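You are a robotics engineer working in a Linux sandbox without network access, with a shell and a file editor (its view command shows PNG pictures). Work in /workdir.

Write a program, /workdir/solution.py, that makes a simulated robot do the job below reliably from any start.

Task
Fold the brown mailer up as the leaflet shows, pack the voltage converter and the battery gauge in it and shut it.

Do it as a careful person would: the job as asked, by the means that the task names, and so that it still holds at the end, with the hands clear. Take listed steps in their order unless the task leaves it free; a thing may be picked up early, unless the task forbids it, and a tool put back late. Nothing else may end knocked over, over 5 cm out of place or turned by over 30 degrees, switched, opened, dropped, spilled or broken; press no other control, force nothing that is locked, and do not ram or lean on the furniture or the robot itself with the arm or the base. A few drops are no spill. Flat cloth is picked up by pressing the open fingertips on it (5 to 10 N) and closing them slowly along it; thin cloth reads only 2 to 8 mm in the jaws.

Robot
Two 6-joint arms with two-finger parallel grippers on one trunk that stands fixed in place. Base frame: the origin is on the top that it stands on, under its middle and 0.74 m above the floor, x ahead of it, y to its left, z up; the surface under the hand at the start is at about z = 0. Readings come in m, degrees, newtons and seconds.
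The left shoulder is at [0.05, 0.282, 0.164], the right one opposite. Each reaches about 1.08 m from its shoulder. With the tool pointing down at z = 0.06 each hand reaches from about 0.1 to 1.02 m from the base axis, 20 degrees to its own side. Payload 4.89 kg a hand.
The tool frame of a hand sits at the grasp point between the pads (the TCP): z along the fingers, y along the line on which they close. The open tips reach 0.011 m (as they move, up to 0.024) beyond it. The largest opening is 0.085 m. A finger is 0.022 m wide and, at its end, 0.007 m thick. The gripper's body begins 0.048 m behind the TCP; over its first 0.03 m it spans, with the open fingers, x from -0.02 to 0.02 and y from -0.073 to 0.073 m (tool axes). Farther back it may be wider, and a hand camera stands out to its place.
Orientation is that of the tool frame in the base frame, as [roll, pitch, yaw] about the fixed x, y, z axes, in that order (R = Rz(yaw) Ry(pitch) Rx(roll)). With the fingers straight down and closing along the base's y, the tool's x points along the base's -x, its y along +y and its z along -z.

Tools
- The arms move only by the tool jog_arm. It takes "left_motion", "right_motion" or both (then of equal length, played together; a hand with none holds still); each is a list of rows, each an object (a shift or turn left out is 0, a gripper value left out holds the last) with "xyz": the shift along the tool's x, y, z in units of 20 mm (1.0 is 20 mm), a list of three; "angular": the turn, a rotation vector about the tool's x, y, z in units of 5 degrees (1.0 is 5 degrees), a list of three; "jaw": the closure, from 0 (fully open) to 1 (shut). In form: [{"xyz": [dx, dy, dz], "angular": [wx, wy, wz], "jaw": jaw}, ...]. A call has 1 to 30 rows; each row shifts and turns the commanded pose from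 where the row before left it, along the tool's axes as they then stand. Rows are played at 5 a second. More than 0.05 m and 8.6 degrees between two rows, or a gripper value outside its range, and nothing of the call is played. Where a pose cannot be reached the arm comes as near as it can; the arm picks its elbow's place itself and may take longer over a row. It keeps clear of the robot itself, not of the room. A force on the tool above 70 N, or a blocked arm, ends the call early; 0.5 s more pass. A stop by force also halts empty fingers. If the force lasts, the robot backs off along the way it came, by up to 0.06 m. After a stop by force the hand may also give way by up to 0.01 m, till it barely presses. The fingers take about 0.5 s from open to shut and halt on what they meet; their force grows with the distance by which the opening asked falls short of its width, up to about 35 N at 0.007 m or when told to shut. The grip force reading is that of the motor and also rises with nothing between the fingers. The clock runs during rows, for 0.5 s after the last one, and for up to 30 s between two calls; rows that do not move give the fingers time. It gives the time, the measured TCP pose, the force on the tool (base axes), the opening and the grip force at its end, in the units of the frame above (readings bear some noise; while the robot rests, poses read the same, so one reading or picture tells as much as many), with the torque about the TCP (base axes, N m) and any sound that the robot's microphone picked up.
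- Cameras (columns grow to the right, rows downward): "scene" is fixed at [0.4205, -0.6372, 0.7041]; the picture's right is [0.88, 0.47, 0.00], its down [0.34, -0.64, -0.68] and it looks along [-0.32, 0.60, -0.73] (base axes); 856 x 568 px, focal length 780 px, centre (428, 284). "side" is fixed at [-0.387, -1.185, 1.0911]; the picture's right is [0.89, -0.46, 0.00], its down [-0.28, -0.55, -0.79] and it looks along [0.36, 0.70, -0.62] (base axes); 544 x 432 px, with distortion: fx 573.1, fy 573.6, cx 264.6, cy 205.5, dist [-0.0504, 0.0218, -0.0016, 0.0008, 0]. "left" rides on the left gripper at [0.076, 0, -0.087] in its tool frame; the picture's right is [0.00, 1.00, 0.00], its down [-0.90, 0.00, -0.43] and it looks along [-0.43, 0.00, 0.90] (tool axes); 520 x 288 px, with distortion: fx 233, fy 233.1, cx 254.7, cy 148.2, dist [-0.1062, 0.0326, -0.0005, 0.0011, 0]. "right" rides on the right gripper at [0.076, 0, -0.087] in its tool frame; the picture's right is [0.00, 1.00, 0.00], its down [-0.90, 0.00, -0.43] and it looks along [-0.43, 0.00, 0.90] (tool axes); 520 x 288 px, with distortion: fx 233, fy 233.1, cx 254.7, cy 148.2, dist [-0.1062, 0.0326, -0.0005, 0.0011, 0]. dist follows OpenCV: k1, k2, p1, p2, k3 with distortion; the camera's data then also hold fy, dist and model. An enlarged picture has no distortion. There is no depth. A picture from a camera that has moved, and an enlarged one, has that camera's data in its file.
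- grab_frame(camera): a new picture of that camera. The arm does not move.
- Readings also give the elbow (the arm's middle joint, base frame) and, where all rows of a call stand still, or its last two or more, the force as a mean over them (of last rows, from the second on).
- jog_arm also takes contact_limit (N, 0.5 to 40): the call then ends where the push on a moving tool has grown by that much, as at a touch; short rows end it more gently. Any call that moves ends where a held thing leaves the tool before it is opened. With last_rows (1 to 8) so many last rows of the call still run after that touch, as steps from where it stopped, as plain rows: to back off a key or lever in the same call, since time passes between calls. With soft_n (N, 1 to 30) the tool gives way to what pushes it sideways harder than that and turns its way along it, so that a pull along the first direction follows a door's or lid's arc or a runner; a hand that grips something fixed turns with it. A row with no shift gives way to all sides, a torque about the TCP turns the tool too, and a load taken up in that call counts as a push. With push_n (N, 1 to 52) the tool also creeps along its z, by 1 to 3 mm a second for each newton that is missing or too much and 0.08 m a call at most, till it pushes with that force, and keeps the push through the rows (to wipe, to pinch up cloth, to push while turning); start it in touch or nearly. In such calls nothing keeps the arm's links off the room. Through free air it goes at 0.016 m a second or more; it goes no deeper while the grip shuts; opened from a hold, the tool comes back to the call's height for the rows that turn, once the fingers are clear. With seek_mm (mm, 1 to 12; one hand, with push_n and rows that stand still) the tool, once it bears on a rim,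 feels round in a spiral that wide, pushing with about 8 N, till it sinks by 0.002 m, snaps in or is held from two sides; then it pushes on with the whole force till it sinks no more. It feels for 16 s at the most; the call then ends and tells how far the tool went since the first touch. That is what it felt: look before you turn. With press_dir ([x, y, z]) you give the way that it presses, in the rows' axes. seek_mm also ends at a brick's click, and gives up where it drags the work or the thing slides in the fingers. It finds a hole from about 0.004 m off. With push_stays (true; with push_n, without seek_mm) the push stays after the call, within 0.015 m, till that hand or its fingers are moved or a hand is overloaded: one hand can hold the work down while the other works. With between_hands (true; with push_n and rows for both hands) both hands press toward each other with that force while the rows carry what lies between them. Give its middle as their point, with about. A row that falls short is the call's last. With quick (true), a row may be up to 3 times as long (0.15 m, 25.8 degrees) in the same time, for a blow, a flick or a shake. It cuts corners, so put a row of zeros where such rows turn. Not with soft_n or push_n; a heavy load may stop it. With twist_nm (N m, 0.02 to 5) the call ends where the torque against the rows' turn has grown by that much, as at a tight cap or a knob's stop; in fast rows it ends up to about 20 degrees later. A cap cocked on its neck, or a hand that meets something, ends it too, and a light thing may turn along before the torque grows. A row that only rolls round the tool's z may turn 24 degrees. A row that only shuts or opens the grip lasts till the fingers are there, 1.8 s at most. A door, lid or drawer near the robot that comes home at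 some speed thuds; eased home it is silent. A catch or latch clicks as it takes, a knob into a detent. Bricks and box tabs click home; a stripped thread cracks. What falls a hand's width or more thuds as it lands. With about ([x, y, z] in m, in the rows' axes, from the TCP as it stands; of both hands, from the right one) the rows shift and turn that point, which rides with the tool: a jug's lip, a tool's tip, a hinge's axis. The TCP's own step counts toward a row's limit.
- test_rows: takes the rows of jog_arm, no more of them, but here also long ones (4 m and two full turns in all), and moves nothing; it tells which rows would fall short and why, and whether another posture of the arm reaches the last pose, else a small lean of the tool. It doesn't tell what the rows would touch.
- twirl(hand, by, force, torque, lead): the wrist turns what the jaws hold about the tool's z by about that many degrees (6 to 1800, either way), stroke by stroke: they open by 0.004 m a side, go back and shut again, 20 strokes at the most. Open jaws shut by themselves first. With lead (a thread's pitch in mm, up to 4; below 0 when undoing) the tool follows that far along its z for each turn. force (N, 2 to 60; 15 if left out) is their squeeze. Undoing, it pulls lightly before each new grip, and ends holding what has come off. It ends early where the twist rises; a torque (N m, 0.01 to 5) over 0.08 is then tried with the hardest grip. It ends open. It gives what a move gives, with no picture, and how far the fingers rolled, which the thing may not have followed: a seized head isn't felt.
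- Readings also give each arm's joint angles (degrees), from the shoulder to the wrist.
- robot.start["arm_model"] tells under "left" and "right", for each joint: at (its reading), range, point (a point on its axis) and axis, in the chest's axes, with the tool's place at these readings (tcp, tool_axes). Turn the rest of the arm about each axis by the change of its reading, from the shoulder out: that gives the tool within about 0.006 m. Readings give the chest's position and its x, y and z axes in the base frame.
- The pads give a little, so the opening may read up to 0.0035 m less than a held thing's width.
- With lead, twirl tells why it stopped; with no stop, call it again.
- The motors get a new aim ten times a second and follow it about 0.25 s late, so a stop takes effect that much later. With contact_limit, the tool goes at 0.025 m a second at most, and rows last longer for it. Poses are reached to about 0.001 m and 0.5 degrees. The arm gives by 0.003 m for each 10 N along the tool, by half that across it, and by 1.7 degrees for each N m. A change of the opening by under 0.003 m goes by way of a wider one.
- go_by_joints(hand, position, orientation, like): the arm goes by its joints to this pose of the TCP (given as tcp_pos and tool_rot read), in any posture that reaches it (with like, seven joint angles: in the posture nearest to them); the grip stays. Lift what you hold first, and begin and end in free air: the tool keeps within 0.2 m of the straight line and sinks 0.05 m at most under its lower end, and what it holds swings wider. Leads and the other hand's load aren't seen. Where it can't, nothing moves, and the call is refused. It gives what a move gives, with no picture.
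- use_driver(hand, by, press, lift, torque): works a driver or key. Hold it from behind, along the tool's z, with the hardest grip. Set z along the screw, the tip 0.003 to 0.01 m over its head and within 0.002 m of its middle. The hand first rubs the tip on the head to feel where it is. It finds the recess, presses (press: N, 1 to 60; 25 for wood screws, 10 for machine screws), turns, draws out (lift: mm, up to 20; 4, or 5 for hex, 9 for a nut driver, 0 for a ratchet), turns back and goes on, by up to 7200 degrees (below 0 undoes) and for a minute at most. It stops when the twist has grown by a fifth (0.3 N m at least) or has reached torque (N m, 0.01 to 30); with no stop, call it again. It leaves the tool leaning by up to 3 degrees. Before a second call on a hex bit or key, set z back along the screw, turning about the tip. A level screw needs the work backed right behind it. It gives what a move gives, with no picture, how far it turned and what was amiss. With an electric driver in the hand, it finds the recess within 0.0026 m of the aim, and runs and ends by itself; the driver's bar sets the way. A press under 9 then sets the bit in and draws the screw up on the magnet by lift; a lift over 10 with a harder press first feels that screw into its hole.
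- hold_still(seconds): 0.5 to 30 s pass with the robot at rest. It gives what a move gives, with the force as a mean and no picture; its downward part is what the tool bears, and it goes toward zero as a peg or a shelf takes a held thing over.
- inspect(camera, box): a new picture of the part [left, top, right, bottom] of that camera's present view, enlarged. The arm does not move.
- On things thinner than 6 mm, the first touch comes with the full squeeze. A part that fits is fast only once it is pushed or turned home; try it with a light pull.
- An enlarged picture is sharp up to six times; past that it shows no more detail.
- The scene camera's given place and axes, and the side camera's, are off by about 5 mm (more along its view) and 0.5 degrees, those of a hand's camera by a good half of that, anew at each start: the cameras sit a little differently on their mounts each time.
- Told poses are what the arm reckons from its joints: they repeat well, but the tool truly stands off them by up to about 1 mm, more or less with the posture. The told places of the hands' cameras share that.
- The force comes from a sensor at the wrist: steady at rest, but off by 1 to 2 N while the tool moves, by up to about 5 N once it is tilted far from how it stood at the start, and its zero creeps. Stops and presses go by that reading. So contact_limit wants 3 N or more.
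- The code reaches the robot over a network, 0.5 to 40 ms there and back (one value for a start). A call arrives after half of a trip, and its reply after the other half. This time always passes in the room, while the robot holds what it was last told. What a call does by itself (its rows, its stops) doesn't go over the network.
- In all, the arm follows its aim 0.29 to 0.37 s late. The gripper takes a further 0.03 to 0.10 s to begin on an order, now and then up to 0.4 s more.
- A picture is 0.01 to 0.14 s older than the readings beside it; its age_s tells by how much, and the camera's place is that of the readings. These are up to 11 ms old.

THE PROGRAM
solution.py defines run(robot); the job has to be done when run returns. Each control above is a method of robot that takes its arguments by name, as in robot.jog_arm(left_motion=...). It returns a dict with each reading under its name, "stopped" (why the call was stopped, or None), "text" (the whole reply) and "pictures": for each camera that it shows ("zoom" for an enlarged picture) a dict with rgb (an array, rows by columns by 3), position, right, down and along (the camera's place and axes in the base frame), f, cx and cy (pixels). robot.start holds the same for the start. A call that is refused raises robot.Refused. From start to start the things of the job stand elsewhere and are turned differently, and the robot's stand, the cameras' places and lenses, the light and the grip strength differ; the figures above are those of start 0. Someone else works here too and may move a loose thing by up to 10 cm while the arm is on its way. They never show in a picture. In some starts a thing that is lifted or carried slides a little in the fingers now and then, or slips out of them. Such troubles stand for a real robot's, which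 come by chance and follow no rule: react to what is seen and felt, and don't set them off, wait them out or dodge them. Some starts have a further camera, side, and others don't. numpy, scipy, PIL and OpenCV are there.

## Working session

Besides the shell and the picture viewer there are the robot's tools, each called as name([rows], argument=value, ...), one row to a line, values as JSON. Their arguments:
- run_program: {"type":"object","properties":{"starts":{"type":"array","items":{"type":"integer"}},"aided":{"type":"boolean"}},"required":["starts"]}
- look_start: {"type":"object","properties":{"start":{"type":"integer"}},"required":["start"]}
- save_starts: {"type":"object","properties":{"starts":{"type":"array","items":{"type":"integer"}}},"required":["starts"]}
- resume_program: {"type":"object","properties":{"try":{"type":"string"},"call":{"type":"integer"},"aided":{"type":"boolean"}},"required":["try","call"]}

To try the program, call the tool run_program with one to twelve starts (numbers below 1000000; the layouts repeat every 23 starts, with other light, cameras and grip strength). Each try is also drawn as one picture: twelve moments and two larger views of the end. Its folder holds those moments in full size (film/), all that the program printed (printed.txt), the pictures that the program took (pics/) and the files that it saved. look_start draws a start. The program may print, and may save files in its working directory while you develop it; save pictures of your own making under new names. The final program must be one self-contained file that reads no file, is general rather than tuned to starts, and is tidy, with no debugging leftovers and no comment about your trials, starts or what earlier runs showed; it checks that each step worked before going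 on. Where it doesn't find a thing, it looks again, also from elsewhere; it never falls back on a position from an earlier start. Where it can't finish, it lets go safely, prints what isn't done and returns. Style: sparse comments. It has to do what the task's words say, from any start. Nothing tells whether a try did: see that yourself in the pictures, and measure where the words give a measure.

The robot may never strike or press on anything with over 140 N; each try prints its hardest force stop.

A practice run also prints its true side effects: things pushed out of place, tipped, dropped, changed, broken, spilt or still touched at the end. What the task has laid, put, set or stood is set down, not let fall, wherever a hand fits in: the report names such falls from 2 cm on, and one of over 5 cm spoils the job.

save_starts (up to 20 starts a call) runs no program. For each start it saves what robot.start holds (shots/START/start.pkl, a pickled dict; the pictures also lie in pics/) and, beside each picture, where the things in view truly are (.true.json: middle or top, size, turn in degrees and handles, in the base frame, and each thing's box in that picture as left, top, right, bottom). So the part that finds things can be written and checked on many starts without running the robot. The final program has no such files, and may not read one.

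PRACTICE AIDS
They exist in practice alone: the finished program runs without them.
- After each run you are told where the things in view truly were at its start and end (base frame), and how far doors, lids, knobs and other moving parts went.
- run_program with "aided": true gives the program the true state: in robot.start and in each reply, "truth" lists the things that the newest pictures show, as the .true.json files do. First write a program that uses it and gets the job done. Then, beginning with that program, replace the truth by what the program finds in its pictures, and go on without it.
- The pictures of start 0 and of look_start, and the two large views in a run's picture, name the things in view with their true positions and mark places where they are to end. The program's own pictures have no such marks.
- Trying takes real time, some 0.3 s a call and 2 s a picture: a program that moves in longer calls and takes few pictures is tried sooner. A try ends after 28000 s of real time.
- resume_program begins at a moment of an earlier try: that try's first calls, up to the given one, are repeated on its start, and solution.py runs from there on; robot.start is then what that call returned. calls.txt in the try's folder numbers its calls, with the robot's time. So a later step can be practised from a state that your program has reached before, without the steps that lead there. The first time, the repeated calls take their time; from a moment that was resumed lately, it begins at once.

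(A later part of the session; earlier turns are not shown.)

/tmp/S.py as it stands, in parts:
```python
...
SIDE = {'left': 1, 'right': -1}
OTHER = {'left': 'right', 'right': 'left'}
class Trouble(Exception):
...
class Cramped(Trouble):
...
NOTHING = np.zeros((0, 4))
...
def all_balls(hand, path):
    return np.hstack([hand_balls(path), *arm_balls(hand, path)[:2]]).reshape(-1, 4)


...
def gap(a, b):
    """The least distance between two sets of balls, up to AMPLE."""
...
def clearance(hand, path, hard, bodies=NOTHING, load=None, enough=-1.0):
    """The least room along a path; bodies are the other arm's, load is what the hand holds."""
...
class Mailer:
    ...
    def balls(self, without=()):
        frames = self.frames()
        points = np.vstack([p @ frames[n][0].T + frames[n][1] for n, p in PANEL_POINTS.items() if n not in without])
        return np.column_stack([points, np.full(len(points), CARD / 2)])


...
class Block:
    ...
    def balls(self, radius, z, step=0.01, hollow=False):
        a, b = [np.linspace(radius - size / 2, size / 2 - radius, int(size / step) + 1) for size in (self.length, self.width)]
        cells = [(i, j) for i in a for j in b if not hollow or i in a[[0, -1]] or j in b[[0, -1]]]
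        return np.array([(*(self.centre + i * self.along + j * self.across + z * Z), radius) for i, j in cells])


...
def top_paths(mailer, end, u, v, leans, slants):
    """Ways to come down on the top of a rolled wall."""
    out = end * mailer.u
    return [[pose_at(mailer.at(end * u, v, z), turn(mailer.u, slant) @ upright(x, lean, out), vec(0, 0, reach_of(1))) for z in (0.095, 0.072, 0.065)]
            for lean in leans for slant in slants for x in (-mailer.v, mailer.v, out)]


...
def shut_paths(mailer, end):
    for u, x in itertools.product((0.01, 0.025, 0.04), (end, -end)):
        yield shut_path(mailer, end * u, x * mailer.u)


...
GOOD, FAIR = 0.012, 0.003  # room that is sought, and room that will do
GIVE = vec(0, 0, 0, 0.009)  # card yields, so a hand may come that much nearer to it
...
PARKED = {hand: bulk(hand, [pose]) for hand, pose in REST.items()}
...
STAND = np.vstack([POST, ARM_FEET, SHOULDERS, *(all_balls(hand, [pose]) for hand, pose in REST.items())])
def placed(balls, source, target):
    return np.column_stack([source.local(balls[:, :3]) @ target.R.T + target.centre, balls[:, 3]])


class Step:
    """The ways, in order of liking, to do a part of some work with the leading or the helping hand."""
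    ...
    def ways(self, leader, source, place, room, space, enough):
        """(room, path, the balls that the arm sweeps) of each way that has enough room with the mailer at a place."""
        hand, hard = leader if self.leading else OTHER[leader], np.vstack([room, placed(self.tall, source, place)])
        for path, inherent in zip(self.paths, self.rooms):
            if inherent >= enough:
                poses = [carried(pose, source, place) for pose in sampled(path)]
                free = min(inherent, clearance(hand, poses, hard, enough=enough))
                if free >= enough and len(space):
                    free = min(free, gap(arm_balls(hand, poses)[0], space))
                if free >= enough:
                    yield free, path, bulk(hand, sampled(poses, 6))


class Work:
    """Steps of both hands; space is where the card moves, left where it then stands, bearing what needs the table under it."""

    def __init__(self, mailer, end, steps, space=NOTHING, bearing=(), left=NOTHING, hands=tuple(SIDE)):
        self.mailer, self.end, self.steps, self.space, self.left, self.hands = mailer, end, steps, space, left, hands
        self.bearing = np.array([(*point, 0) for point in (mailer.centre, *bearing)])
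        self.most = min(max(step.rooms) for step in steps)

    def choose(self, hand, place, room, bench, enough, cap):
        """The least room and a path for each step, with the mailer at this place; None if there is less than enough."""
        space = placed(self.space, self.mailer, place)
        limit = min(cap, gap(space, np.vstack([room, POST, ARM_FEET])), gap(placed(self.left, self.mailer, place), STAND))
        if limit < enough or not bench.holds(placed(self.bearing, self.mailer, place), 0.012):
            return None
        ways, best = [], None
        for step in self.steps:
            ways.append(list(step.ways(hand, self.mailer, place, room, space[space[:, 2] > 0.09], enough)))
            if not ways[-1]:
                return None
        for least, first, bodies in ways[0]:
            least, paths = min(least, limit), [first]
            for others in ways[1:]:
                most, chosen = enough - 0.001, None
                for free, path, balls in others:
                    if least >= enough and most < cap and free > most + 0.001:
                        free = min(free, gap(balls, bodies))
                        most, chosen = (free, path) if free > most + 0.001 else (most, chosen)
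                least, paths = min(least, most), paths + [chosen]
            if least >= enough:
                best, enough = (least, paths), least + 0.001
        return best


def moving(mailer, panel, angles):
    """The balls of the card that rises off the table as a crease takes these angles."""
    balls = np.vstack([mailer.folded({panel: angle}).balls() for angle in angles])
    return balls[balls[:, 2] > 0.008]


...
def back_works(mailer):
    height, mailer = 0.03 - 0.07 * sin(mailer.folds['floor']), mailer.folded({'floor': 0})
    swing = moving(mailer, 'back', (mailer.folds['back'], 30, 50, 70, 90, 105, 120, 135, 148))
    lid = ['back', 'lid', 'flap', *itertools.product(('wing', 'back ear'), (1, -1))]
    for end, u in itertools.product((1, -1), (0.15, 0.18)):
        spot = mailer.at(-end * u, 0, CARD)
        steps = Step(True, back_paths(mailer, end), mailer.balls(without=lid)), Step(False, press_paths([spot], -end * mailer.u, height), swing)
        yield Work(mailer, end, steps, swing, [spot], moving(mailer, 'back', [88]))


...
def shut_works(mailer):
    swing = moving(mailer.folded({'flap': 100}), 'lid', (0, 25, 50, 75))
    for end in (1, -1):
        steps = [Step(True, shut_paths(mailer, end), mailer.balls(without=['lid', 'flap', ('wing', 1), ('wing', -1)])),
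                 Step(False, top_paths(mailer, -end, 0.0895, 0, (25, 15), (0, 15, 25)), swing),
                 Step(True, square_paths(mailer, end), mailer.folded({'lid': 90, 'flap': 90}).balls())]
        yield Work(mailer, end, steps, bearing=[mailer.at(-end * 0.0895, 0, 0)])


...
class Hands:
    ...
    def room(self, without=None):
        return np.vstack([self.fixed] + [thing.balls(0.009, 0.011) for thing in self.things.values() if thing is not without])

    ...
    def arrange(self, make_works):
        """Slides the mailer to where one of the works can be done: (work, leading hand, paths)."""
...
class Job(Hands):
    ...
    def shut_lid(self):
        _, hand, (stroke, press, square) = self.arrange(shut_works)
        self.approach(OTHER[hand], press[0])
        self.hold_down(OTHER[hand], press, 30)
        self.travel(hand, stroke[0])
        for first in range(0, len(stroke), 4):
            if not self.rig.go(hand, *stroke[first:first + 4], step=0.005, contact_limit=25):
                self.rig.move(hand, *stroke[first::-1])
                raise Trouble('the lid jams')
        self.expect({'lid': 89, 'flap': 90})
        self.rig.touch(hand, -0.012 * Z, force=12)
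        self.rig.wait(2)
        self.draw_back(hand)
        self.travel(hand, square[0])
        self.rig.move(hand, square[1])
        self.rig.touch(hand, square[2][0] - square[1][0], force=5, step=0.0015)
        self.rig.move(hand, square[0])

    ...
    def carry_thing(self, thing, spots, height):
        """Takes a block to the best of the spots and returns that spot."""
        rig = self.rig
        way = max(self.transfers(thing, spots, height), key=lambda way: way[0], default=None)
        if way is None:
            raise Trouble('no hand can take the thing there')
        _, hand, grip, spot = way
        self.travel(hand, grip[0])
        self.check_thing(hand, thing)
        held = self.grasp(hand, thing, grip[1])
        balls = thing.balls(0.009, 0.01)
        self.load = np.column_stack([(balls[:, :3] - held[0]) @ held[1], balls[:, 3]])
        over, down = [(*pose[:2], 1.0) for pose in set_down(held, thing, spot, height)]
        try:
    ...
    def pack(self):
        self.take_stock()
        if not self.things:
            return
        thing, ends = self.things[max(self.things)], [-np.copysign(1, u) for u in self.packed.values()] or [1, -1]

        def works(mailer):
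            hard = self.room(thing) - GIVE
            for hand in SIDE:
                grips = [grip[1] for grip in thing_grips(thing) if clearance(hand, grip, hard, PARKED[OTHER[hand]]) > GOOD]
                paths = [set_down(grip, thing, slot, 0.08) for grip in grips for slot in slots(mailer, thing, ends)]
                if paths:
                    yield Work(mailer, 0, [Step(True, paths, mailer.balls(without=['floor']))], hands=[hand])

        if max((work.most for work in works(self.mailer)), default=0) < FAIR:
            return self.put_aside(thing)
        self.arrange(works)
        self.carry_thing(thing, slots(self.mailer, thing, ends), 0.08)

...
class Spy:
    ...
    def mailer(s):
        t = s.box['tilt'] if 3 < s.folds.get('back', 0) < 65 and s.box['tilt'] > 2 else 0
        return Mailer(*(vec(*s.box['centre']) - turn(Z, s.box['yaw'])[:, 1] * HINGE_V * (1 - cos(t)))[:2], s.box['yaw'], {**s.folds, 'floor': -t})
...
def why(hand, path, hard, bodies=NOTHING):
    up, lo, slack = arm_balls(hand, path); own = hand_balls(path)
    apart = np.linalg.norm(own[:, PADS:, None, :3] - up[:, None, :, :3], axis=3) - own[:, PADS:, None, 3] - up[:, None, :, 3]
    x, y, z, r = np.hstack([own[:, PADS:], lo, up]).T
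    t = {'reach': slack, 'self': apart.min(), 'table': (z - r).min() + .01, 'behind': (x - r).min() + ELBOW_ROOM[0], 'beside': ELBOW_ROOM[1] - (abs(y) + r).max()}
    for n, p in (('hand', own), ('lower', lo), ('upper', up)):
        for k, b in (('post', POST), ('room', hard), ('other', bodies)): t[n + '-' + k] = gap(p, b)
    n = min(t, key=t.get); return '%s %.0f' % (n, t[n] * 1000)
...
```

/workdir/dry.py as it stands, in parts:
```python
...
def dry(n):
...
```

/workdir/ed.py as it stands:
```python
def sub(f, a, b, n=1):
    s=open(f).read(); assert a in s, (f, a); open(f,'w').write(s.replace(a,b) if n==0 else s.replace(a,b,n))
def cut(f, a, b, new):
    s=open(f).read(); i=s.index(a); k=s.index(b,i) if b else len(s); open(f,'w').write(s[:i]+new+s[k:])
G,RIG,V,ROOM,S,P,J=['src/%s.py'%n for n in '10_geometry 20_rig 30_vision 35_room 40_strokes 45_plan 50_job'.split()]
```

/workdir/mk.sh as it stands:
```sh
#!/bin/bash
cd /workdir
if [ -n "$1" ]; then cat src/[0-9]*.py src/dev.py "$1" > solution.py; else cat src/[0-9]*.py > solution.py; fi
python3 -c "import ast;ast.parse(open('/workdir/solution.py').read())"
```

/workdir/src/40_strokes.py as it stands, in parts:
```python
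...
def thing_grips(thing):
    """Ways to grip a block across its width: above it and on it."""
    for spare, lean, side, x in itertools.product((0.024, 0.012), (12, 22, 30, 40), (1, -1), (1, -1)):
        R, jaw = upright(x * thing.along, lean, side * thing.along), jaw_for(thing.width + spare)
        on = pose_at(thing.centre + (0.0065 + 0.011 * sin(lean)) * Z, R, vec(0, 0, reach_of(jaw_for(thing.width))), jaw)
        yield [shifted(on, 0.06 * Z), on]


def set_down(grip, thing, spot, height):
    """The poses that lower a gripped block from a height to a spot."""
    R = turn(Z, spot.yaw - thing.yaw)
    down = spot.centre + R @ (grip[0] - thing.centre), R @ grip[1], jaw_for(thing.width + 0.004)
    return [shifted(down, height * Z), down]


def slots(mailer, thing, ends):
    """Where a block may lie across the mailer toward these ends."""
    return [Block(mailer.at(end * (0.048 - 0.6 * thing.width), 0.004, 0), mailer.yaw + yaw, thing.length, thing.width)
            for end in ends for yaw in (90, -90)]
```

```bash
cd /workdir; cat src/30_vision.py src/35_room.py
```

```text
# ---- pictures

BINS = 16
CAMERA, SIGHT = vec(0.076, 0, -0.087), vec(-sin(15), 0, cos(15))


def viewpoint(target, distance, x, tilt):
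    """The pose from which the hand's camera sees a target above its fingers, looking away from x."""
    return pose_at(target, upright(x, 15 - tilt, -x), CAMERA + distance * SIGHT, 0.0)


def line_strength(grey, width=1.3):
    """For BINS directions, how much each pixel looks like an edge or a dark line across that direction (0 to 1)."""
    y, x = np.mgrid[-8:9, -8:9]
    planes = []
    for angle in np.arange(BINS) * 180 / BINS:
        across, along = (x * cos(angle) + y * sin(angle)) / width, (y * cos(angle) - x * sin(angle)) / 3.0
        bell = np.exp(-(across ** 2 + along ** 2) / 2)
        step, dip = across * bell, (across ** 2 - 1) * bell
        step, dip = [cv2.filter2D(grey, -1, (k - bell * k.sum() / bell.sum()) / abs(k).sum()) for k in (step, dip)]
        planes.append(0.6 * step ** 2 + 1.5 * np.maximum(dip, 0) ** 2)
    return np.array(planes)


def squash(energy, valid):
    grain = np.median(energy.mean(0)[valid]) if valid.any() else 1.0
    return energy / (energy + 2 * np.roll(energy, BINS // 2, 0) + 0.25 * energy.max(0) + 8 * grain + 1e-6)


class View:
    """A picture with its camera; mount corrects the told place (turn and shift in the camera's axes)."""

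    def __init__(self, name, picture, robot_balls, mounts):
        self.name, self.picture, self.mounts, self.rgb = name, picture, mounts, picture['rgb']
        self.told = np.column_stack([picture[k] for k in ('right', 'down', 'along')])
        self.free = np.ones(self.rgb.shape[:2], np.uint8)
        rim = np.array([(cos(a), sin(a), 0) for a in range(0, 360, 30)])
        for ball in robot_balls:
            ray = ball[:3] - self.place()[0]
            if ray @ self.told[:, 2] > 1.2 * ball[3] and np.linalg.norm(ray) > ball[3] + 0.012:
                disc = rim @ np.linalg.svd(ray[None])[2][[1, 2, 0]]
                cv2.fillConvexPoly(self.free, np.clip(self.project(ball[:3] + 1.1 * ball[3] * disc), -4000, 4000).astype(np.int32), 0)
        self.free = cv2.erode(self.free, np.ones((7, 7)), borderValue=0) > 0
        self.grey = np.log(self.rgb.mean(2, dtype='f4') + 12)
        self.energy = line_strength(self.grey)
        self.lines = squash(self.energy, self.free)

    def place(self, mount=None):
        mount = self.mounts[self.name] if mount is None else mount
        return self.picture['position'] + self.told @ mount[3:], self.told @ cv2.Rodrigues(mount[:3])[0]

    def project(self, points, mount=None):
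        position, axes = self.place(mount)
        local, c = (points - position) @ axes, self.picture
        depth = np.maximum(local[..., 2], np.hypot(local[..., 0], local[..., 1]) / 5 + 1e-6)
        x, y = local[..., 0] / depth, local[..., 1] / depth
        k1, k2, p1, p2, k3 = c.get('dist', np.zeros(5))
        r = np.minimum(x * x + y * y, 2.5)
        radial = 1 + r * (k1 + r * (k2 + r * k3))
        x, y = x * radial + 2 * p1 * x * y + p2 * (r + 2 * x * x), y * radial + 2 * p2 * x * y + p1 * (r + 2 * y * y)
        return np.stack([x * c['f'] + c['cx'], y * c.get('fy', c['f']) + c['cy']], -1)

    def at(self, image, points):
        """The image's values where points appear, and whether they are in free view."""
        size = vec(*self.free.shape[::-1])
        column, row = np.moveaxis(np.rint(np.clip(self.project(points), 0, size - 1)).astype(int), -1, 0)
        return image[row, column], self.free[row, column]

    def flattened(self, image, grid):
        pixels = np.clip(self.project(grid), -10, 4000).astype('f4')
        return cv2.remap(image, pixels, None, cv2.INTER_LINEAR, borderMode=cv2.BORDER_REPLICATE), self.at(image, grid)[1]

    def across(self, points, tangents):
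        """Pixels, unit normals and direction bins of line pieces."""
        pixels = self.project(points)
        along = self.project(points + 0.001 * tangents) - pixels
        angle = np.arctan2(along[:, 0], -along[:, 1])
        return pixels, np.column_stack([np.cos(angle), np.sin(angle)]), np.rint(angle / np.pi * BINS).astype(int) % BINS

    def sample(self, planes, pixels, bins):
        bins = np.broadcast_to(bins, pixels.shape[:-1])
        return ndimage.map_coordinates(planes, [bins, pixels[..., 1], pixels[..., 0]], order=1)


def plane(xs, ys, z):
    return np.stack([*np.meshgrid(xs, ys, indexing='ij'), np.full((len(xs), len(ys)), z)], -1)


# ---- finding the mailer by its edges and creases

def make_edges():
    points, tangents, owners = [], [], []
    for name, (*_, outline) in PANELS.items():
        for a, b in zip(outline, np.roll(outline, -1, 0)):
            n = int(round(np.linalg.norm(b - a) / 0.006))
            for t in (np.arange(n) + 0.5) / max(n, 1):
                points.append(a + (b - a) * t), tangents.append(unit(b - a)), owners.append(list(PANELS).index(name))
    return np.array(points), np.array(tangents), np.array(owners)


def make_chart():
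    """The panels' numbers on a millimetre grid over the flat blank."""
    chart = np.full((600, 600), 255, np.uint8)
    for number, (*_, outline) in enumerate(PANELS.values()):
        cv2.fillPoly(chart, [np.rint(outline[:, 1::-1] * 1000 + 300).astype(np.int32)], number)
    return chart


EDGE_POINTS, EDGE_TANGENTS, EDGE_OWNERS = make_edges()
CHART = make_chart()
CHANCE = 0.2  # the line strength that speaks neither for nor against an edge


def edges_of(mailer):
    frames = mailer.frames()
    R, shift = [np.array([frames[name][k] for name in PANELS])[EDGE_OWNERS] for k in (0, 1)]
    points = np.einsum('nij,nj->ni', R, EDGE_POINTS) + shift
    # What lies on the table shows its upper face.
    points[:, 2] = np.maximum(points[:, 2], CARD)
    return points, np.einsum('nij,nj->ni', R, EDGE_TANGENTS)


def in_sight(view, mailer, points):
    eye, frames, seen = view.place()[0], mailer.frames(), view.at(view.free, points)[1]
    for number, name in enumerate(PANELS):
        R, shift = frames[name]
        start, ends = (eye - shift) @ R - CARD / 2 * Z, (points - shift) @ R - CARD / 2 * Z
        behind = (ends[:, 2] * np.sign(start[2]) < -0.002)
        hits = start + (ends[behind] - start) * (start[2] / (start[2] - ends[behind, 2:]))
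        seen[behind] &= CHART[tuple(np.clip(hits[:, :2] * 1000 + 300.5, 0, 599).astype(int).T)] != number
    return seen


def evidence(views, mailer):
    """For each edge point, how much the views speak for it, and in how many it is in sight."""
    points, tangents = edges_of(mailer)
    total, count = np.zeros(len(points)), np.zeros(len(points))
    for view in views:
        seen = in_sight(view, mailer, points)
        pixels, _, bins = view.across(points[seen], tangents[seen])
        total[seen] += view.sample(view.lines, pixels, bins) - CHANCE
        count += seen
    return total, count


def rough_places(views, mailer, reach, yaws, keep=6, step=0.003):
    """The likeliest places within reach, judged by the edges on the table and at the height of the rim."""
    span = int(np.ceil(0.3 / step))
    xs, ys = [c + step * np.arange(-int(r / step) - span, int(r / step) + span + 1) for c, r in zip(mailer.centre, reach)]
    points, tangents = edges_of(mailer)
    seen = np.any([in_sight(view, mailer, points) for view in views], 0) if any(mailer.folds.values()) else np.ones(len(points), bool)
    layers = []
    for z in (CARD, 0.06):
        level = seen & (abs(points[:, 2] - z) < 0.005) & (abs(tangents[:, 2]) < 0.3)
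        if level.any():
            flat = [view.flattened(view.grey, plane(xs, ys, z)) for view in views]
            votes = sum((squash(line_strength(grey, 1.1), free) - CHANCE) * free for grey, free in flat)
            votes /= np.sqrt(np.maximum(1, sum(free for _, free in flat)))
            layers.append((points[level] - mailer.centre, tangents[level], votes.astype('f4')))
    found, size = [], (len(xs) - 2 * span, len(ys) - 2 * span)
    for yaw in yaws:
        score, R = np.zeros(size, 'f4'), turn(Z, yaw)
        for offsets, directions, votes in layers:
            cells, directions = np.rint(offsets @ R.T / step).astype(int) + span, directions @ R.T
            bins = np.rint(np.arctan2(directions[:, 1], -directions[:, 0]) / np.pi * BINS).astype(int) % BINS
            for (i, j, _), k in zip(cells, bins):
                score += votes[k, i:i + size[0], j:j + size[1]]
        for _ in range(3):
            i, j = np.unravel_index(score.argmax(), size)
            found.append((score[i, j], mailer.moved(xs[i + span], ys[j + span], mailer.yaw + yaw)))
            score[max(0, i - 3):i + 4, max(0, j - 3):j + 4] = -np.inf
    places = []
    for _, place in sorted(found, key=lambda f: -f[0]):
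        if len(places) < keep and not any(place.near(other, 0.008, 8) for other in places):
            places.append(place)
    return places


def refine(views, mailer, free=(), calibrate=(), windows=(4, 3, 2)):
    """Fits the mailer's place, the named folds and the named cameras' mounts to the nearest lines."""
    mounts = views[0].mounts

    def unpack(values):
        moved = mailer.moved(*(mailer.centre[:2] + values[:2] / 1000), mailer.yaw + values[2])
        moved.folds.update({name: mailer.folds[name] + change for name, change in zip(free, values[3:])})
        own = values[3 + len(free):].reshape(-1, 6) / 1000
        return moved, {**mounts, **dict(zip(calibrate, own))}

    values = np.concatenate([np.zeros(3 + len(free)), *(mounts[name] * 1000 for name in calibrate)])
    doubt = np.concatenate([(20, 20, 10), np.full(len(free), 15), *([6, 6, 6, 3, 3, 3] for _ in calibrate)])
    for window in windows:
        now, fitted = unpack(values)
        mounts.update(fitted)
        points, tangents = edges_of(now)
        matches, steps = [], np.arange(-window, window + 0.1, 0.25)
        for view in views:
            seen = np.flatnonzero(in_sight(view, now, points))
            pixels, normals, bins = view.across(points[seen], tangents[seen])
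            track = pixels[:, None] + steps[:, None] * normals[:, None]
            best = (view.sample(view.energy, track, bins[:, None]) * np.exp(-0.5 * (steps / window) ** 2)).argmax(1)
            targets = track[np.arange(len(seen)), best]
            weights = np.maximum(0, view.sample(view.lines, targets, bins) - CHANCE / 2) * (abs(steps[best]) < window)
            matches.append((view, seen, targets, normals, np.sqrt(weights)))

        def misfit(trial):
            moved, tried = unpack(trial)
            ends = edges_of(moved)[0]
            errors = [w * ((view.project(ends[seen], tried[view.name]) - targets) * normals).sum(1) for view, seen, targets, normals, w in matches]
            return np.concatenate([e / np.sqrt(1 + abs(e) / 0.5) for e in errors] + [trial / doubt])

        values = least_squares(misfit, values, max_nfev=6, diff_step=None, x_scale=doubt).x
    mailer, fitted = unpack(values)
    mounts.update(fitted)
    return mailer


def agreement(views, mailer):
    total, count = evidence(views, mailer)
    return total.sum() / max(count.sum(), 100)


def fit_mailer(views, mailer, scans):
    """Refits the mailer near its place; each scan lists folds of which one holds."""
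    names = {'floor', 'front', 'back', *(name for scan in scans for name in scan[0])}
    for _ in range(2):
        for scan in scans:
            mailer = max(map(mailer.folded, scan), key=lambda trial: evidence(views, trial)[0].sum())
        mailer = refine(views, mailer, [name for name in PANELS if name in names and mailer.folds[name]], windows=(5, 3, 2))
    return mailer


def search_mailer(views, mailer, reach, yaws):
    places = [refine(views, place, windows=(4,)) for place in rough_places(views, mailer, reach, yaws)]
    return max(places, key=lambda place: evidence(views, place)[0].sum())


def find_mailer(views, mailer, scans=(), swing=45):
    """Fits the mailer where it was and, in case it has been moved, where else it seems to be; returns the better."""
    near = fit_mailer(views, mailer, scans)
    other = search_mailer(views, near, (0.125, 0.125), np.arange(-swing, swing + 1, 3))
    if other.near(near, 0.003, 2):
        return near
    far = fit_mailer(views, mailer.moved(*other.centre[:2], other.yaw), scans)
    better = evidence(views, far)[0].sum() > 1.1 * evidence(views, near)[0].sum() and agreement(views, far) > agreement(views, near)
    return far if better else near


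# ---- finding the other things by colour: wood is warm, the tray blue, all else neutral

SIZES = (0.064, 0.04), (0.058, 0.032)  # of the converter and the gauge
THING_HEIGHT, TRAY_RIM = 0.017, 0.012


def blueness(view, channel=2):
    rgb = cv2.GaussianBlur(view.rgb.astype('f4'), (0, 0), 0.7) + 8
    return np.log(rgb[..., channel] / rgb[..., 0])


def mosaic(views, images, xs, ys, heights, mailer=None):
    """From above: the mean over the views of the least value at these heights; NaN where none sees it."""
    total, count, top = 0, 0, plane(xs, ys, heights[-1])
    for view, image in zip(views, images):
        values, free = zip(*[view.flattened(image.astype('f4'), plane(xs, ys, z)) for z in heights])
        weight = np.all(free, 0) / np.linalg.norm(top - view.place()[0], axis=2) ** 3
        if mailer:
            weight[weight > 0] *= in_sight(view, mailer, top[weight > 0])
        total, count = total + np.min(values, 0) * weight, count + weight
    return np.where(count > 0, total / np.maximum(count, 1e-9), np.nan)


class Block:
    """An upright cuboid; yaw is the direction of its length."""

    def __init__(self, centre, yaw, length, width):
        self.centre, self.yaw, self.length, self.width = vec(*centre[:2], 0), yaw, length, width
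        self.size, (self.along, self.across) = (length, width), turn(Z, yaw)[:, :2].T

    def covers(self, points, margin=0):
        d = points - self.centre
        return (abs(d @ self.along) < self.length / 2 + margin) & (abs(d @ self.across) < self.width / 2 + margin)

    def balls(self, radius, z, step=0.01, hollow=False):
        a, b = [np.linspace(radius - size / 2, size / 2 - radius, int(size / step) + 1) for size in (self.length, self.width)]
        cells = [(i, j) for i in a for j in b if not hollow or i in a[[0, -1]] or j in b[[0, -1]]]
        return np.array([(*(self.centre + i * self.along + j * self.across + z * Z), radius) for i, j in cells])


def blocks_in(mask, xs, ys):
    """The rectangles round the patches of a mask, each with the share that the patch fills."""
    step = xs[1] - xs[0]
    for contour in cv2.findContours(mask.astype(np.uint8), cv2.RETR_EXTERNAL, cv2.CHAIN_APPROX_NONE)[0]:
        (i, j), (a, b), angle = cv2.minAreaRect(contour[..., ::-1].copy())
        if a * b > 0:
            block = Block((xs[0] + i * step, ys[0] + j * step), angle + 90 * (b > a), (max(a, b) + 0.5) * step, (min(a, b) + 0.5) * step)
            yield block, cv2.contourArea(contour) / (a * b)


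def disc(size):
    return cv2.getStructuringElement(cv2.MORPH_ELLIPSE, (size, size))


class Bench:
    """The table's extent, the leaflet and the tray, from views that cover them."""

    def __init__(self, views):
        xs, ys = np.arange(-0.35, 0.7, 0.004), np.arange(-0.44, 0.44, 0.004)
        near = plane(np.arange(0.03, 0.28, 0.01), np.arange(-0.3, 0.3, 0.01), 0)
        self.wood = {}
        for name in {view.name for view in views}:
            seen = [view.at(blueness(view), near) for view in views if view.name == name]
            self.wood[name] = np.percentile(np.concatenate([tint[free] for tint, free in seen]), 40)
        wood = mosaic(views, [self.tint(view) < 0.25 for view in views], xs, ys, [0])
        rows = ndimage.label(((wood > 0.5).sum(1) > 0.2 * np.isfinite(wood).sum(1)) | np.isnan(wood).all(1))[0]
        self.depth = xs[rows == rows[np.searchsorted(xs, 0.15)]][[0, -1]]
        paper = mosaic(views, [(abs(self.tint(view) - 0.5) < 0.25) - 0.5 for view in views], xs, ys, [0])
        paper[(xs < self.depth[0] + 0.03) | (xs > self.depth[1] - 0.03)] = 0
        self.leaflet = self.find_leaflet(np.nan_to_num(paper), xs, ys)
        self.tray = self.find_tray(views)

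    def tint(self, view):
        return blueness(view) - self.wood[view.name]

    def neutral(self, view):
        """How much each pixel looks like the things' grey and black, or like the gauge's green and red."""
        tint, green = self.tint(view), blueness(view, 1) - 0.4 * blueness(view)
        odd = abs(green - np.median(green)) - 0.13
        return np.clip(np.minimum(np.maximum(tint - 0.2, odd), 0.85 - tint) * 7 + 0.5, 0, 1)

    def holds(self, points, margin):
        return bool(np.all((points[..., 0] > self.depth[0] + margin) & (points[..., 0] < self.depth[1] - margin)))

    @staticmethod
    def find_leaflet(paper, xs, ys):
        """The middle of the leaflet's foot and the direction in which it leans back."""
        cells, found = plane(*[np.arange(-66, 67) * (xs[1] - xs[0])] * 2, 0), []
        for yaw in np.arange(0, 360, 2.0):
            back, along = np.moveaxis(cells @ turn(Z, yaw)[:, :2], -1, 0)
            sign = np.where((back > 0) & (abs(along) < 0.21), 1, -1) * (abs(back) < 0.02) * (abs(along) < 0.25)
            score = cv2.filter2D(paper, -1, sign.astype(float), borderType=cv2.BORDER_CONSTANT)
            away = plane(xs, ys, 0) - 0.15 * X
            score[away @ turn(Z, yaw)[:, 0] < np.maximum(0.15, 0.75 * np.linalg.norm(away, axis=2))] = 0
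            i, j = np.unravel_index(score.argmax(), score.shape)
            found.append((score[i, j], xs[i], ys[j], yaw))
        return max(found)[1:]

    def find_tray(self, views):
        xs, ys = np.arange(-0.2, 0.5, 0.002), np.arange(-0.44, 0.44, 0.002)
        blue = mosaic(views, [self.tint(view) > 0.95 for view in views], xs, ys, [TRAY_RIM - 0.002]) > 0.5
        blue[(xs < self.depth[0]) | (xs > self.depth[1])] = False
        blue = cv2.morphologyEx(cv2.morphologyEx(blue.astype(np.uint8), cv2.MORPH_OPEN, disc(3)), cv2.MORPH_CLOSE, disc(25))
        trays = [block for block, _ in blocks_in(blue, xs, ys) if block.width > 0.06]
        return max(trays, key=lambda block: block.width * block.length, default=None)

    def thing_votes(self, views, mailer, xs, ys):
        """From above: 1 where something neutral lies, 0 where not, and little where that cannot be told."""
        votes = np.nan_to_num(mosaic(views, [self.neutral(view) for view in views], xs, ys, [0.004, THING_HEIGHT], mailer), nan=0.25)
        barred = (plane(xs, ys, 0)[..., :2] - self.leaflet[:2]) @ turn(Z, self.leaflet[2])[:2, 0] > -0.01
        barred[(xs < self.depth[0] + 0.005) | (xs > self.depth[1] - 0.005)] = True
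        for x, y, _, radius in (POST[0], *ARM_FEET):
            barred |= np.hypot(xs[:, None] - x, ys - y) < radius + 0.004
        return np.where(barred, 0.25, votes).astype('f4')

    def find_things(self, views, mailer, sizes, centre=(0.15, 0), reach=(0.3, 0.42), step=0.002):
        """For each size the likeliest block within reach of a point, with how well it stands out (up to 1)."""
        xs, ys = [np.arange(c - r, c + r, step) for c, r in zip(centre, reach)]
        votes, yaws = self.thing_votes(views, mailer, xs, ys), np.arange(0, 180, 3)
        cells, maps = plane(*[step * np.arange(-int(0.05 / step), int(0.05 / step) + 1)] * 2, 0), {}
        for size in sizes:
            scores = []
            for yaw in yaws:
                beyond = (abs(cells @ turn(Z, yaw)[:, :2]) - vec(*size) / 2).max(2)
                inside = np.clip(0.5 - beyond / step, 0, 1)
                ring = np.clip(0.5 - (beyond - 0.009) / step, 0, 1) - inside
                scores.append(cv2.filter2D(votes, -1, inside / inside.sum() - ring / ring.sum(), borderType=cv2.BORDER_REPLICATE))
            maps[size] = np.max(scores, 0), yaws[np.argmax(scores, 0)]
        choices = []
        for order in itertools.permutations(sizes):
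            found, taken = [], np.zeros(votes.shape, bool)
            for size in order:
                i, j = np.unravel_index(np.where(taken, -1, maps[size][0]).argmax(), votes.shape)
                found.append((maps[size][0][i, j], Block((xs[i], ys[j]), maps[size][1][i, j], *size)))
                taken |= found[-1][1].covers(plane(xs, ys, 0), 0.014)
            choices.append(found)
        return max(choices, key=lambda found: sum(score for score, _ in found))

    def leaflet_balls(self):
        x, y, yaw = self.leaflet
        face = [(0.013 + 0.141 * t, a, 0.265 * t - 0.007) for a in np.linspace(-0.2, 0.2, 25) for t in np.linspace(0.04, 0.98, 19)]
        return np.column_stack([np.array(face) @ turn(Z, yaw).T + vec(x, y, 0), np.full(len(face), 0.017)])
```

```bash
cd /workdir; python3 - <<'E'
from ed import *
sub(P,"""        steps = [Step(True, shut_paths(mailer, end), mailer.balls(without=['lid', 'flap', ('wing', 1), ('wing', -1)])),
                 Step(False, top_paths(mailer, -end, 0.0895, 0, (25, 15), (0, 15, 25)), swing),
""","""        steps = [Step(False, top_paths(mailer, -end, 0.0895, 0, (25, 15), (0, 15, 25)), swing),
                 Step(True, shut_paths(mailer, end), mailer.balls(without=['lid', 'flap', ('wing', 1), ('wing', -1)])),
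""")
sub(J,"_, hand, (stroke, press, square) = self.arrange(shut_works)","_, hand, (press, stroke, square) = self.arrange(shut_works)")
sub(P,"free = min(inherent, clearance(hand, poses, hard, enough=enough))","free = min(inherent, clearance(hand, poses, hard, PARKED[OTHER[hand]], enough=enough))")
E
./mk.sh e0.py; cp solution.py /tmp/S.py; export OMP_NUM_THREADS=1; (timeout 570 python3 dry.py 0 2 3 5 6 8 > a.txt 2>&1 &  timeout 570 python3 dry.py 16 13 10 14 20 21 > b.txt 2>&1; wait); cat a.txt b.txt
```

```text
0 (15,13,-64) | clpl [l15 (30,-34)] | fowa ->l(20,9,-9) R012 | crwa ->l(20,8,-29) L-17 | fowa R+14 | roen ->l(25,19,81) R-16 ->l(33,17,251) R+18 | papa ->l(34,16,266) R06 [r6 (34,14)] L06 [l6 (34,19)] | bewi R+20 ->l(26,4,246) L-19 | befl ->l(25,2,266) R+13 | shli R+8 cpu 229 t 951
2 (16,-8,74) | clpl | fowa L019 | crwa L+17 | fowa ->l(24,-6,189) L-12 | roen ->l(24,-6,234) L-14 ->r(24,6,319) R+14 | papa [l3 (26,30)] R07 [r7 (26,4)] R06 [r6 (22,8)] | bewi R+19 ->r(25,6,359) L-14 | befl L+13 | shli ->l(28,8,359) L+8 cpu 57 t 914
3 (23,-2,69) | clpl [l15 (28,28)] | fowa R020 | crwa ->l(27,-3,44) L+20 | fowa ->l(25,-14,14) L+17 | roen ->l(32,-14,89) L+15 ->l(27,-8,229) L-13 | papa L07 [l7 (25,-10)] [l15 (26,30)] L06 [l6 (29,-6)] | bewi L-20 ->l(26,-1,269) R+20 | befl R+13 | shli R+8 cpu 73 t 895
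5 (20,-18,114) | clpl [l15 (28,34)] | fowa R013 | crwa ->l(26,-5,149) L-18 | fowa ->l(30,-3,184) L-11 | roen ->l(30,-2,219) L-11 ->l(32,1,289) R+18 | papa L07 [l7 (32,4)] R06 [l6 (34,-1)] | bewi R+19 L-20 | befl R+13 | shli R+8 cpu 56 t 834
6 (16,14,-99) | clpl [l15 (28,-34)] | fowa L08 | crwa ->l(13,11,-89) L-12 | fowa ->r(20,8,-39) L-14 | roen ->l(31,19,61) R-17 ->l(32,17,-104) R+5 | papa ->l(30,15,-89) L06 [l7 (30,13)] L06 [l6 (30,18)] | bewi R+20 ->l(33,12,-109) L-12 | befl ->l(34,8,-89) R+13 | shli R+8 cpu 88 t 941
8 (14,-19,109) | clpl [l15 (26,30)] | fowa ->r(14,-19,104) R016 | crwa ->l(29,-14,79) R-18 | fowa ->l(31,-15,84) R-20 | roen L+15 ->l(27,-6,229) L-18 | papa L06 [l6 (26,-8)] L06 [l6 (29,-4)] | bewi L-20 ->l(28,-3,249) R+11 | befl R+13 | shli R+9 cpu 49 t 886
16 (14,8,-101) | clpl [l15 (30,-32)] | fowa ->l(30,5,-76) L020 | crwa ->r(18,3,-31) R+18 | fowa ->l(19,3,-31) R+6 | roen ->r(30,-9,-56) R+2 ->r(36,-16,-56) L-18 | papa ->r(38,-19,-31) R05 [r7 (36,-17)] L06 [r6 (41,-20)] | bewi R+19 L-14 | befl ->r(37,-22,-81) L-14 | shli ->l(34,-13,-86) R+9 cpu 151 t 962
13 (15,-16,55) | clpl [l15 (26,30)] | fowa ->r(23,-17,95) R020 | crwa ->l(23,-1,150) L-16 | fowa ->l(23,12,185) R-12 | roen ->r(27,-15,95) L+15 ->l(27,16,90) R-18 | papa [l11 (20,36)] L06 [l6 (27,18)] L06 [l6 (27,13)] | bewi R-19 ->l(23,16,40) L+20 | befl L+13 | shli ->l(24,10,75) L+9 cpu 85 t 1019
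10 (20,-8,76) | clpl | fowa R020 | crwa L+20 | fowa ->l(24,-5,246) R+20 | roen ->l(24,-1,236) L-15 ->r(23,4,311) R+18 | papa L06 [l6 (22,6)] ->r(23,6,321) L06 [l6 (25,4)] | bewi R+19 ->l(23,2,346) L-16 | befl ->l(21,-2,351) L+13 | shli ->l(20,-2,366) L+8 cpu 58 t 953
14 (28,-8,88) | clpl [l15 (26,30)] | fowa L020 | crwa R-20 | fowa ->l(32,-11,83) R-18 | roen L+12 ->l(32,13,83) R-15 | papa L07 [l7 (31,11)] L06 FAIL no transfer @pack<dry cpu 35 t 538
20 (18,-10,58) | clpl | fowa R020 | crwa L+19 | fowa ->l(28,-13,-2) L+20 | roen ->l(29,-11,73) L+15 ->l(24,-4,223) L-15 | papa R07 [r7 (22,-6)] [l15 (28,30)] L06 [l6 (26,-2)] | bewi L-19 ->l(26,2,203) R+20 | befl ->l(27,3,178) R-14 | shli R-8 cpu 77 t 906
21 (10,-16,107) | clpl | fowa ->r(12,-14,97) R013 | crwa ->l(22,-3,142) L-10 | fowa ->l(22,8,237) R+17 | roen ->l(22,3,217) ->l(22,-10,202) L-11 ->r(24,6,307) R+18 | papa L06 [l6 (22,8)] L04 [l4 (26,3)] | bewi R+20 ->r(24,-2,282) L-20 | befl L-14 | shli R+8 cpu 111 t 932
```

```bash
cd /workdir; cat > t.py <<'E'
exec(open('dry.py').read().split("if __name__")[0])
j=dry(14)
th=j.things[max(j.things)]; print(th.centre, th.yaw, j.packed)
hard=np.vstack([j.room(th), j.mailer.balls()]); hard=hard[hard[:,2]>.004]-GIVE
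ends=[-np.copysign(1,u) for u in j.packed.values()]
for hand in SIDE:
  for k,g in enumerate(thing_grips(th)):
    if k<16: print(hand,k,why(hand,g,hard,PARKED[OTHER[hand]]), '|', why(hand,g,j.room(th)-GIVE,PARKED[OTHER[hand]]), [why(hand,set_down(g[1],th,s,.08),hard,PARKED[OTHER[hand]]) for s in slots(j.mailer,th,ends)])
E
OMP_NUM_THREADS=1 python3 t.py
```

```text
14 (28,-8,88) | clpl [l15 (26,30)] | fowa L020 | crwa R-20 | fowa ->l(32,-11,83) R-18 | roen L+12 ->l(32,13,83) R-15 | papa L07 [l7 (31,11)] L06 FAIL no transfer @pack<dry cpu 29 t 538
[0.26 0.3  0.  ] 315 {(0.064, 0.04): np.float64(-0.023999999999999997)}
left 0 hand-room -10 | reach 26 ['hand-room -19', 'hand-room 6']
left 1 hand-room -10 | reach 26 ['hand-room -19', 'hand-room -15']
left 2 reach -73 | reach -73 ['hand-room -15', 'hand-room -19']
left 3 reach -73 | reach -73 ['hand-room 6', 'hand-room -19']
left 4 hand-room -10 | hand-room 29 ['hand-room -28', 'hand-room 6']
left 5 hand-room -10 | hand-room 29 ['hand-room -28', 'hand-room 4']
left 6 upper-post -72 | upper-post -72 ['hand-room 4', 'hand-room -28']
left 7 upper-post -72 | upper-post -72 ['hand-room 6', 'hand-room -28']
left 8 hand-room -11 | hand-room 28 ['reach -14', 'reach 4']
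left 9 hand-room -11 | hand-room 28 ['reach -14', 'hand-room 4']
left 10 self -91 | self -91 ['hand-room 4', 'reach -14']
left 11 self -91 | self -91 ['reach 4', 'reach -14']
left 12 hand-room -9 | hand-room 28 ['reach -32', 'reach -1']
left 13 hand-room -7 | hand-room 28 ['reach -32', 'hand-room 2']
left 14 reach -90 | reach -90 ['hand-room 2', 'reach -32']
left 15 reach -90 | reach -90 ['reach -1', 'reach -32']
right 0 hand-room -10 | hand-other -1 ['hand-room -19', 'hand-room 6']
right 1 hand-room -10 | hand-other -7 ['hand-room -19', 'hand-room -15']
right 2 lower-other -31 | lower-other -31 ['hand-room -15', 'hand-room -19']
right 3 lower-other -31 | lower-other -31 ['hand-room 6', 'hand-room -19']
right 4 hand-room -10 | hand-other 11 ['hand-room -28', 'hand-room 6']
right 5 hand-room -10 | hand-other -2 ['hand-room -28', 'hand-room 4']
right 6 lower-other -65 | lower-other -65 ['hand-room 4', 'hand-room -28']
right 7 lower-other -65 | lower-other -65 ['hand-room 6', 'hand-room -28']
right 8 hand-room -11 | hand-other 20 ['hand-room -13', 'hand-room 4']
right 9 hand-room -11 | hand-other 7 ['hand-room -13', 'hand-room 4']
right 10 lower-other -90 | lower-other -90 ['hand-room 4', 'hand-room -13']
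right 11 lower-other -90 | lower-other -90 ['hand-room 4', 'hand-room -13']
right 12 hand-room -9 | hand-room 28 ['lower-other -20', 'hand-room 2']
right 13 hand-room -7 | hand-other 22 ['lower-other -20', 'hand-room 2']
right 14 lower-other -93 | lower-other -93 ['hand-room 2', 'lower-other -20']
right 15 lower-other -93 | lower-other -93 ['hand-room 2', 'lower-other -20']
```

```bash
cd /workdir; python3 - <<'E'
from ed import *
sub(P,'''    """Steps of both hands; space is where the card moves, left where it then stands, bearing what needs the table under it."""

    def __init__(self, mailer, end, steps, space=NOTHING, bearing=(), left=NOTHING, hands=tuple(SIDE)):
        self.mailer, self.end, self.steps, self.space, self.left, self.hands = mailer, end, steps, space, left, hands
''','''    """Steps of both hands; space is where the card moves, bearing what needs the table under it, apart two sets of balls
    (one of the mailer, one fixed) that must not meet."""

    def __init__(self, mailer, end, steps, space=NOTHING, bearing=(), apart=(NOTHING, NOTHING), hands=tuple(SIDE)):
        self.mailer, self.end, self.steps, self.space, self.apart, self.hands = mailer, end, steps, space, apart, hands
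''')
sub(P,"gap(placed(self.left, self.mailer, place), STAND))","gap(placed(self.apart[0], self.mailer, place), self.apart[1]))")
sub(P,"[spot], moving(mailer, 'back', [88]))","[spot], (moving(mailer, 'back', [88]), STAND))")
cut(J,"            hard = self.room(thing) - GIVE\n","        if max((work.most","""            hard, card = self.room(thing) - GIVE, mailer.balls(without=['floor'])
            for hand, grip in itertools.product(SIDE, thing_grips(thing)):
                if clearance(hand, grip, hard, PARKED[OTHER[hand]]) > GOOD:
                    step = Step(True, [set_down(grip[1], thing, slot, 0.08) for slot in slots(mailer, thing, ends)], card)
                    if max(step.rooms) >= FAIR:
                        yield Work(mailer, 0, [step], apart=(card, all_balls(hand, grip)), hands=[hand])

""")
sub(J,"        if max((work.most for work in works(self.mailer)), default=0) < FAIR:\n","        if not any(works(self.mailer)):\n")
sub(J,"raise Trouble('no hand can take the thing there')","raise Cramped('no hand can take the thing there')")
E
grep -n "def pack" -A22 src/50_job.py; ./mk.sh e0.py; cp solution.py /tmp/S.py; export OMP_NUM_THREADS=1; (timeout 570 python3 dry.py 14 0  > a.txt 2>&1 &  timeout 570 python3 dry.py 20 13 > b.txt 2>&1; wait); cat a.txt b.txt
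```

```text
478:    def pack(self):
479-        self.take_stock()
480-        if not self.things:
481-            return
482-        thing, ends = self.things[max(self.things)], [-np.copysign(1, u) for u in self.packed.values()] or [1, -1]
483-
484-        def works(mailer):
485-            hard, card = self.room(thing) - GIVE, mailer.balls(without=['floor'])
486-            for hand, grip in itertools.product(SIDE, thing_grips(thing)):
487-                if clearance(hand, grip, hard, PARKED[OTHER[hand]]) > GOOD:
488-                    step = Step(True, [set_down(grip[1], thing, slot, 0.08) for slot in slots(mailer, thing, ends)], card)
489-                    if max(step.rooms) >= FAIR:
490-                        yield Work(mailer, 0, [step], apart=(card, all_balls(hand, grip)), hands=[hand])
491-
492-        if not any(works(self.mailer)):
493-            return self.put_aside(thing)
494-        self.arrange(works)
495-        self.carry_thing(thing, slots(self.mailer, thing, ends), 0.08)
496-
497-    def steps(self):
498-        """In order: what is to be done, how, whether it is done, and the creases to read afterwards."""
499-        wings = ('wing', 1), ('wing', -1)
500-        backs = [tipped(angle) for angle in np.arange(0, 40, 1.5)] + [{'back': angle, 'floor': 0} for angle in np.arange(26, 106, 2)]
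14 (28,-8,88) | clpl [l15 (26,30)] | fowa L020 | crwa R-20 | fowa ->l(32,-11,83) R-18 | roen L+12 ->l(32,13,83) R-15 | papa L07 [l7 (31,11)] ->l(31,10,83) L06 [l6 (31,13)] | bewi R-19 ->l(29,12,68) L+20 | befl ->l(29,12,63) L+13 | shli ->l(31,8,68) L+9 cpu 61 t 912
0 (15,13,-64) | clpl [l15 (30,-34)] | fowa ->l(20,9,-9) R012 | crwa ->l(20,8,-29) L-17 | fowa R+14 | roen ->l(25,19,81) R-16 ->l(33,17,251) R+18 | papa ->l(34,16,266) R06 [r6 (34,14)] L06 [l6 (34,19)] | bewi R+20 ->l(26,4,246) L-19 | befl ->l(25,2,266) R+13 | shli R+8 cpu 195 t 951
20 (18,-10,58) | clpl | fowa R020 | crwa L+19 | fowa ->l(28,-13,-2) L+20 | roen ->l(29,-11,73) L+15 ->l(24,-4,223) L-15 | papa R07 [r7 (22,-6)] [l15 (28,30)] L06 [l6 (26,-2)] | bewi L-19 ->l(26,2,203) R+20 | befl ->l(27,3,178) R-14 | shli R-8 cpu 73 t 906
13 (15,-16,55) | clpl [l15 (26,30)] | fowa ->r(23,-17,95) R020 | crwa ->l(23,-1,150) L-16 | fowa ->l(23,12,185) R-12 | roen ->r(27,-15,95) L+15 ->l(27,16,90) R-18 | papa [l11 (20,36)] L06 [l6 (27,18)] ->l(27,11,85) L03 [l6 (26,8)] | bewi R-19 ->l(22,3,50) L+20 | befl L+13 | shli L+8 cpu 87 t 1005
```

```bash
cd /workdir; ./mk.sh e.py; wc -l solution.py; cat lg.sh
```

```text
1976 solution.py
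#!/bin/bash
# lg.sh run [from] [width]: the lines of a log that tell of something unusual
python3 - "$@" <<'PY'
import sys,re
run=sys.argv[1]; a=int(sys.argv[2]) if len(sys.argv)>2 else 0; w=int(sys.argv[3]) if len(sys.argv)>3 else 130; b=int(sys.argv[4]) if len(sys.argv)>4 else 10**6
n=0; last=None; out=[]
for l in open('runs/%s/log.txt'%run):
    l=l.rstrip(); m=re.match(r' *\[(\d+)\]',l)
    if m: n=int(m[1])
    if n<a or n>b: continue
    l=re.sub(r",? ?'hardest press[^']*'",'',l); l=re.sub(r' t=\d+','',l); l=re.sub(r' +',' ',l); l=re.sub(r' cpu \d+','',l).strip()
    l=re.sub(r'(t[+-]=(8\d|90|79) i[+-]=(9\d|100))|be[+-]=-[23]\d','',l); l=re.sub(r' +',' ',l)
    l=l.replace('out of reach, approached as far as the arm can','OOR').replace('the force on the tool ','F ')
    if re.search(r'stops so far|confirm agree|^File|Traceback|heard: click|run_path|\] \[\]$|^\^|^raise |changed by as much|held thing left',l): continue
    if re.match(r'\[\d+\] [a-z]*ing[a-z ]*$',l): continue
    m=re.match(r'\[\d+\] seen err (\S+) (\S+) (\S+) moved (\S+) (\S+) (\S+) agree (\S+) \| true(.*)\| est(.*)',l)
    if m and max(abs(float(x)) for x in m.groups()[:3])<2 and max(abs(float(x)) for x in m.groups()[3:6])<8 and float(m[7])>.2 and not m[9].strip(): continue
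    if l.startswith('[') and ' slide ' in l: l=l[:l.index(']')+1]+' slide'
    k=re.sub(r'[-\d.]+','',l)
    if k==last and not 'plan' in l: continue
    last=k; out.append(l[:w])
s=''
for l in out:
    l=re.sub(r'^(\[\d+\]) plan (.)\w+ (\S+) room (\S+) \[(.*)\]',lambda m:'%s P %s%s r%s %s'%(m[1],m[2],m[3],m[4],m[5].replace(' ','')),l)
    s+=(' ; ' if (' P ' in l or l.endswith('slide')) and s else '\n')+l
print(s.strip())
PY
```

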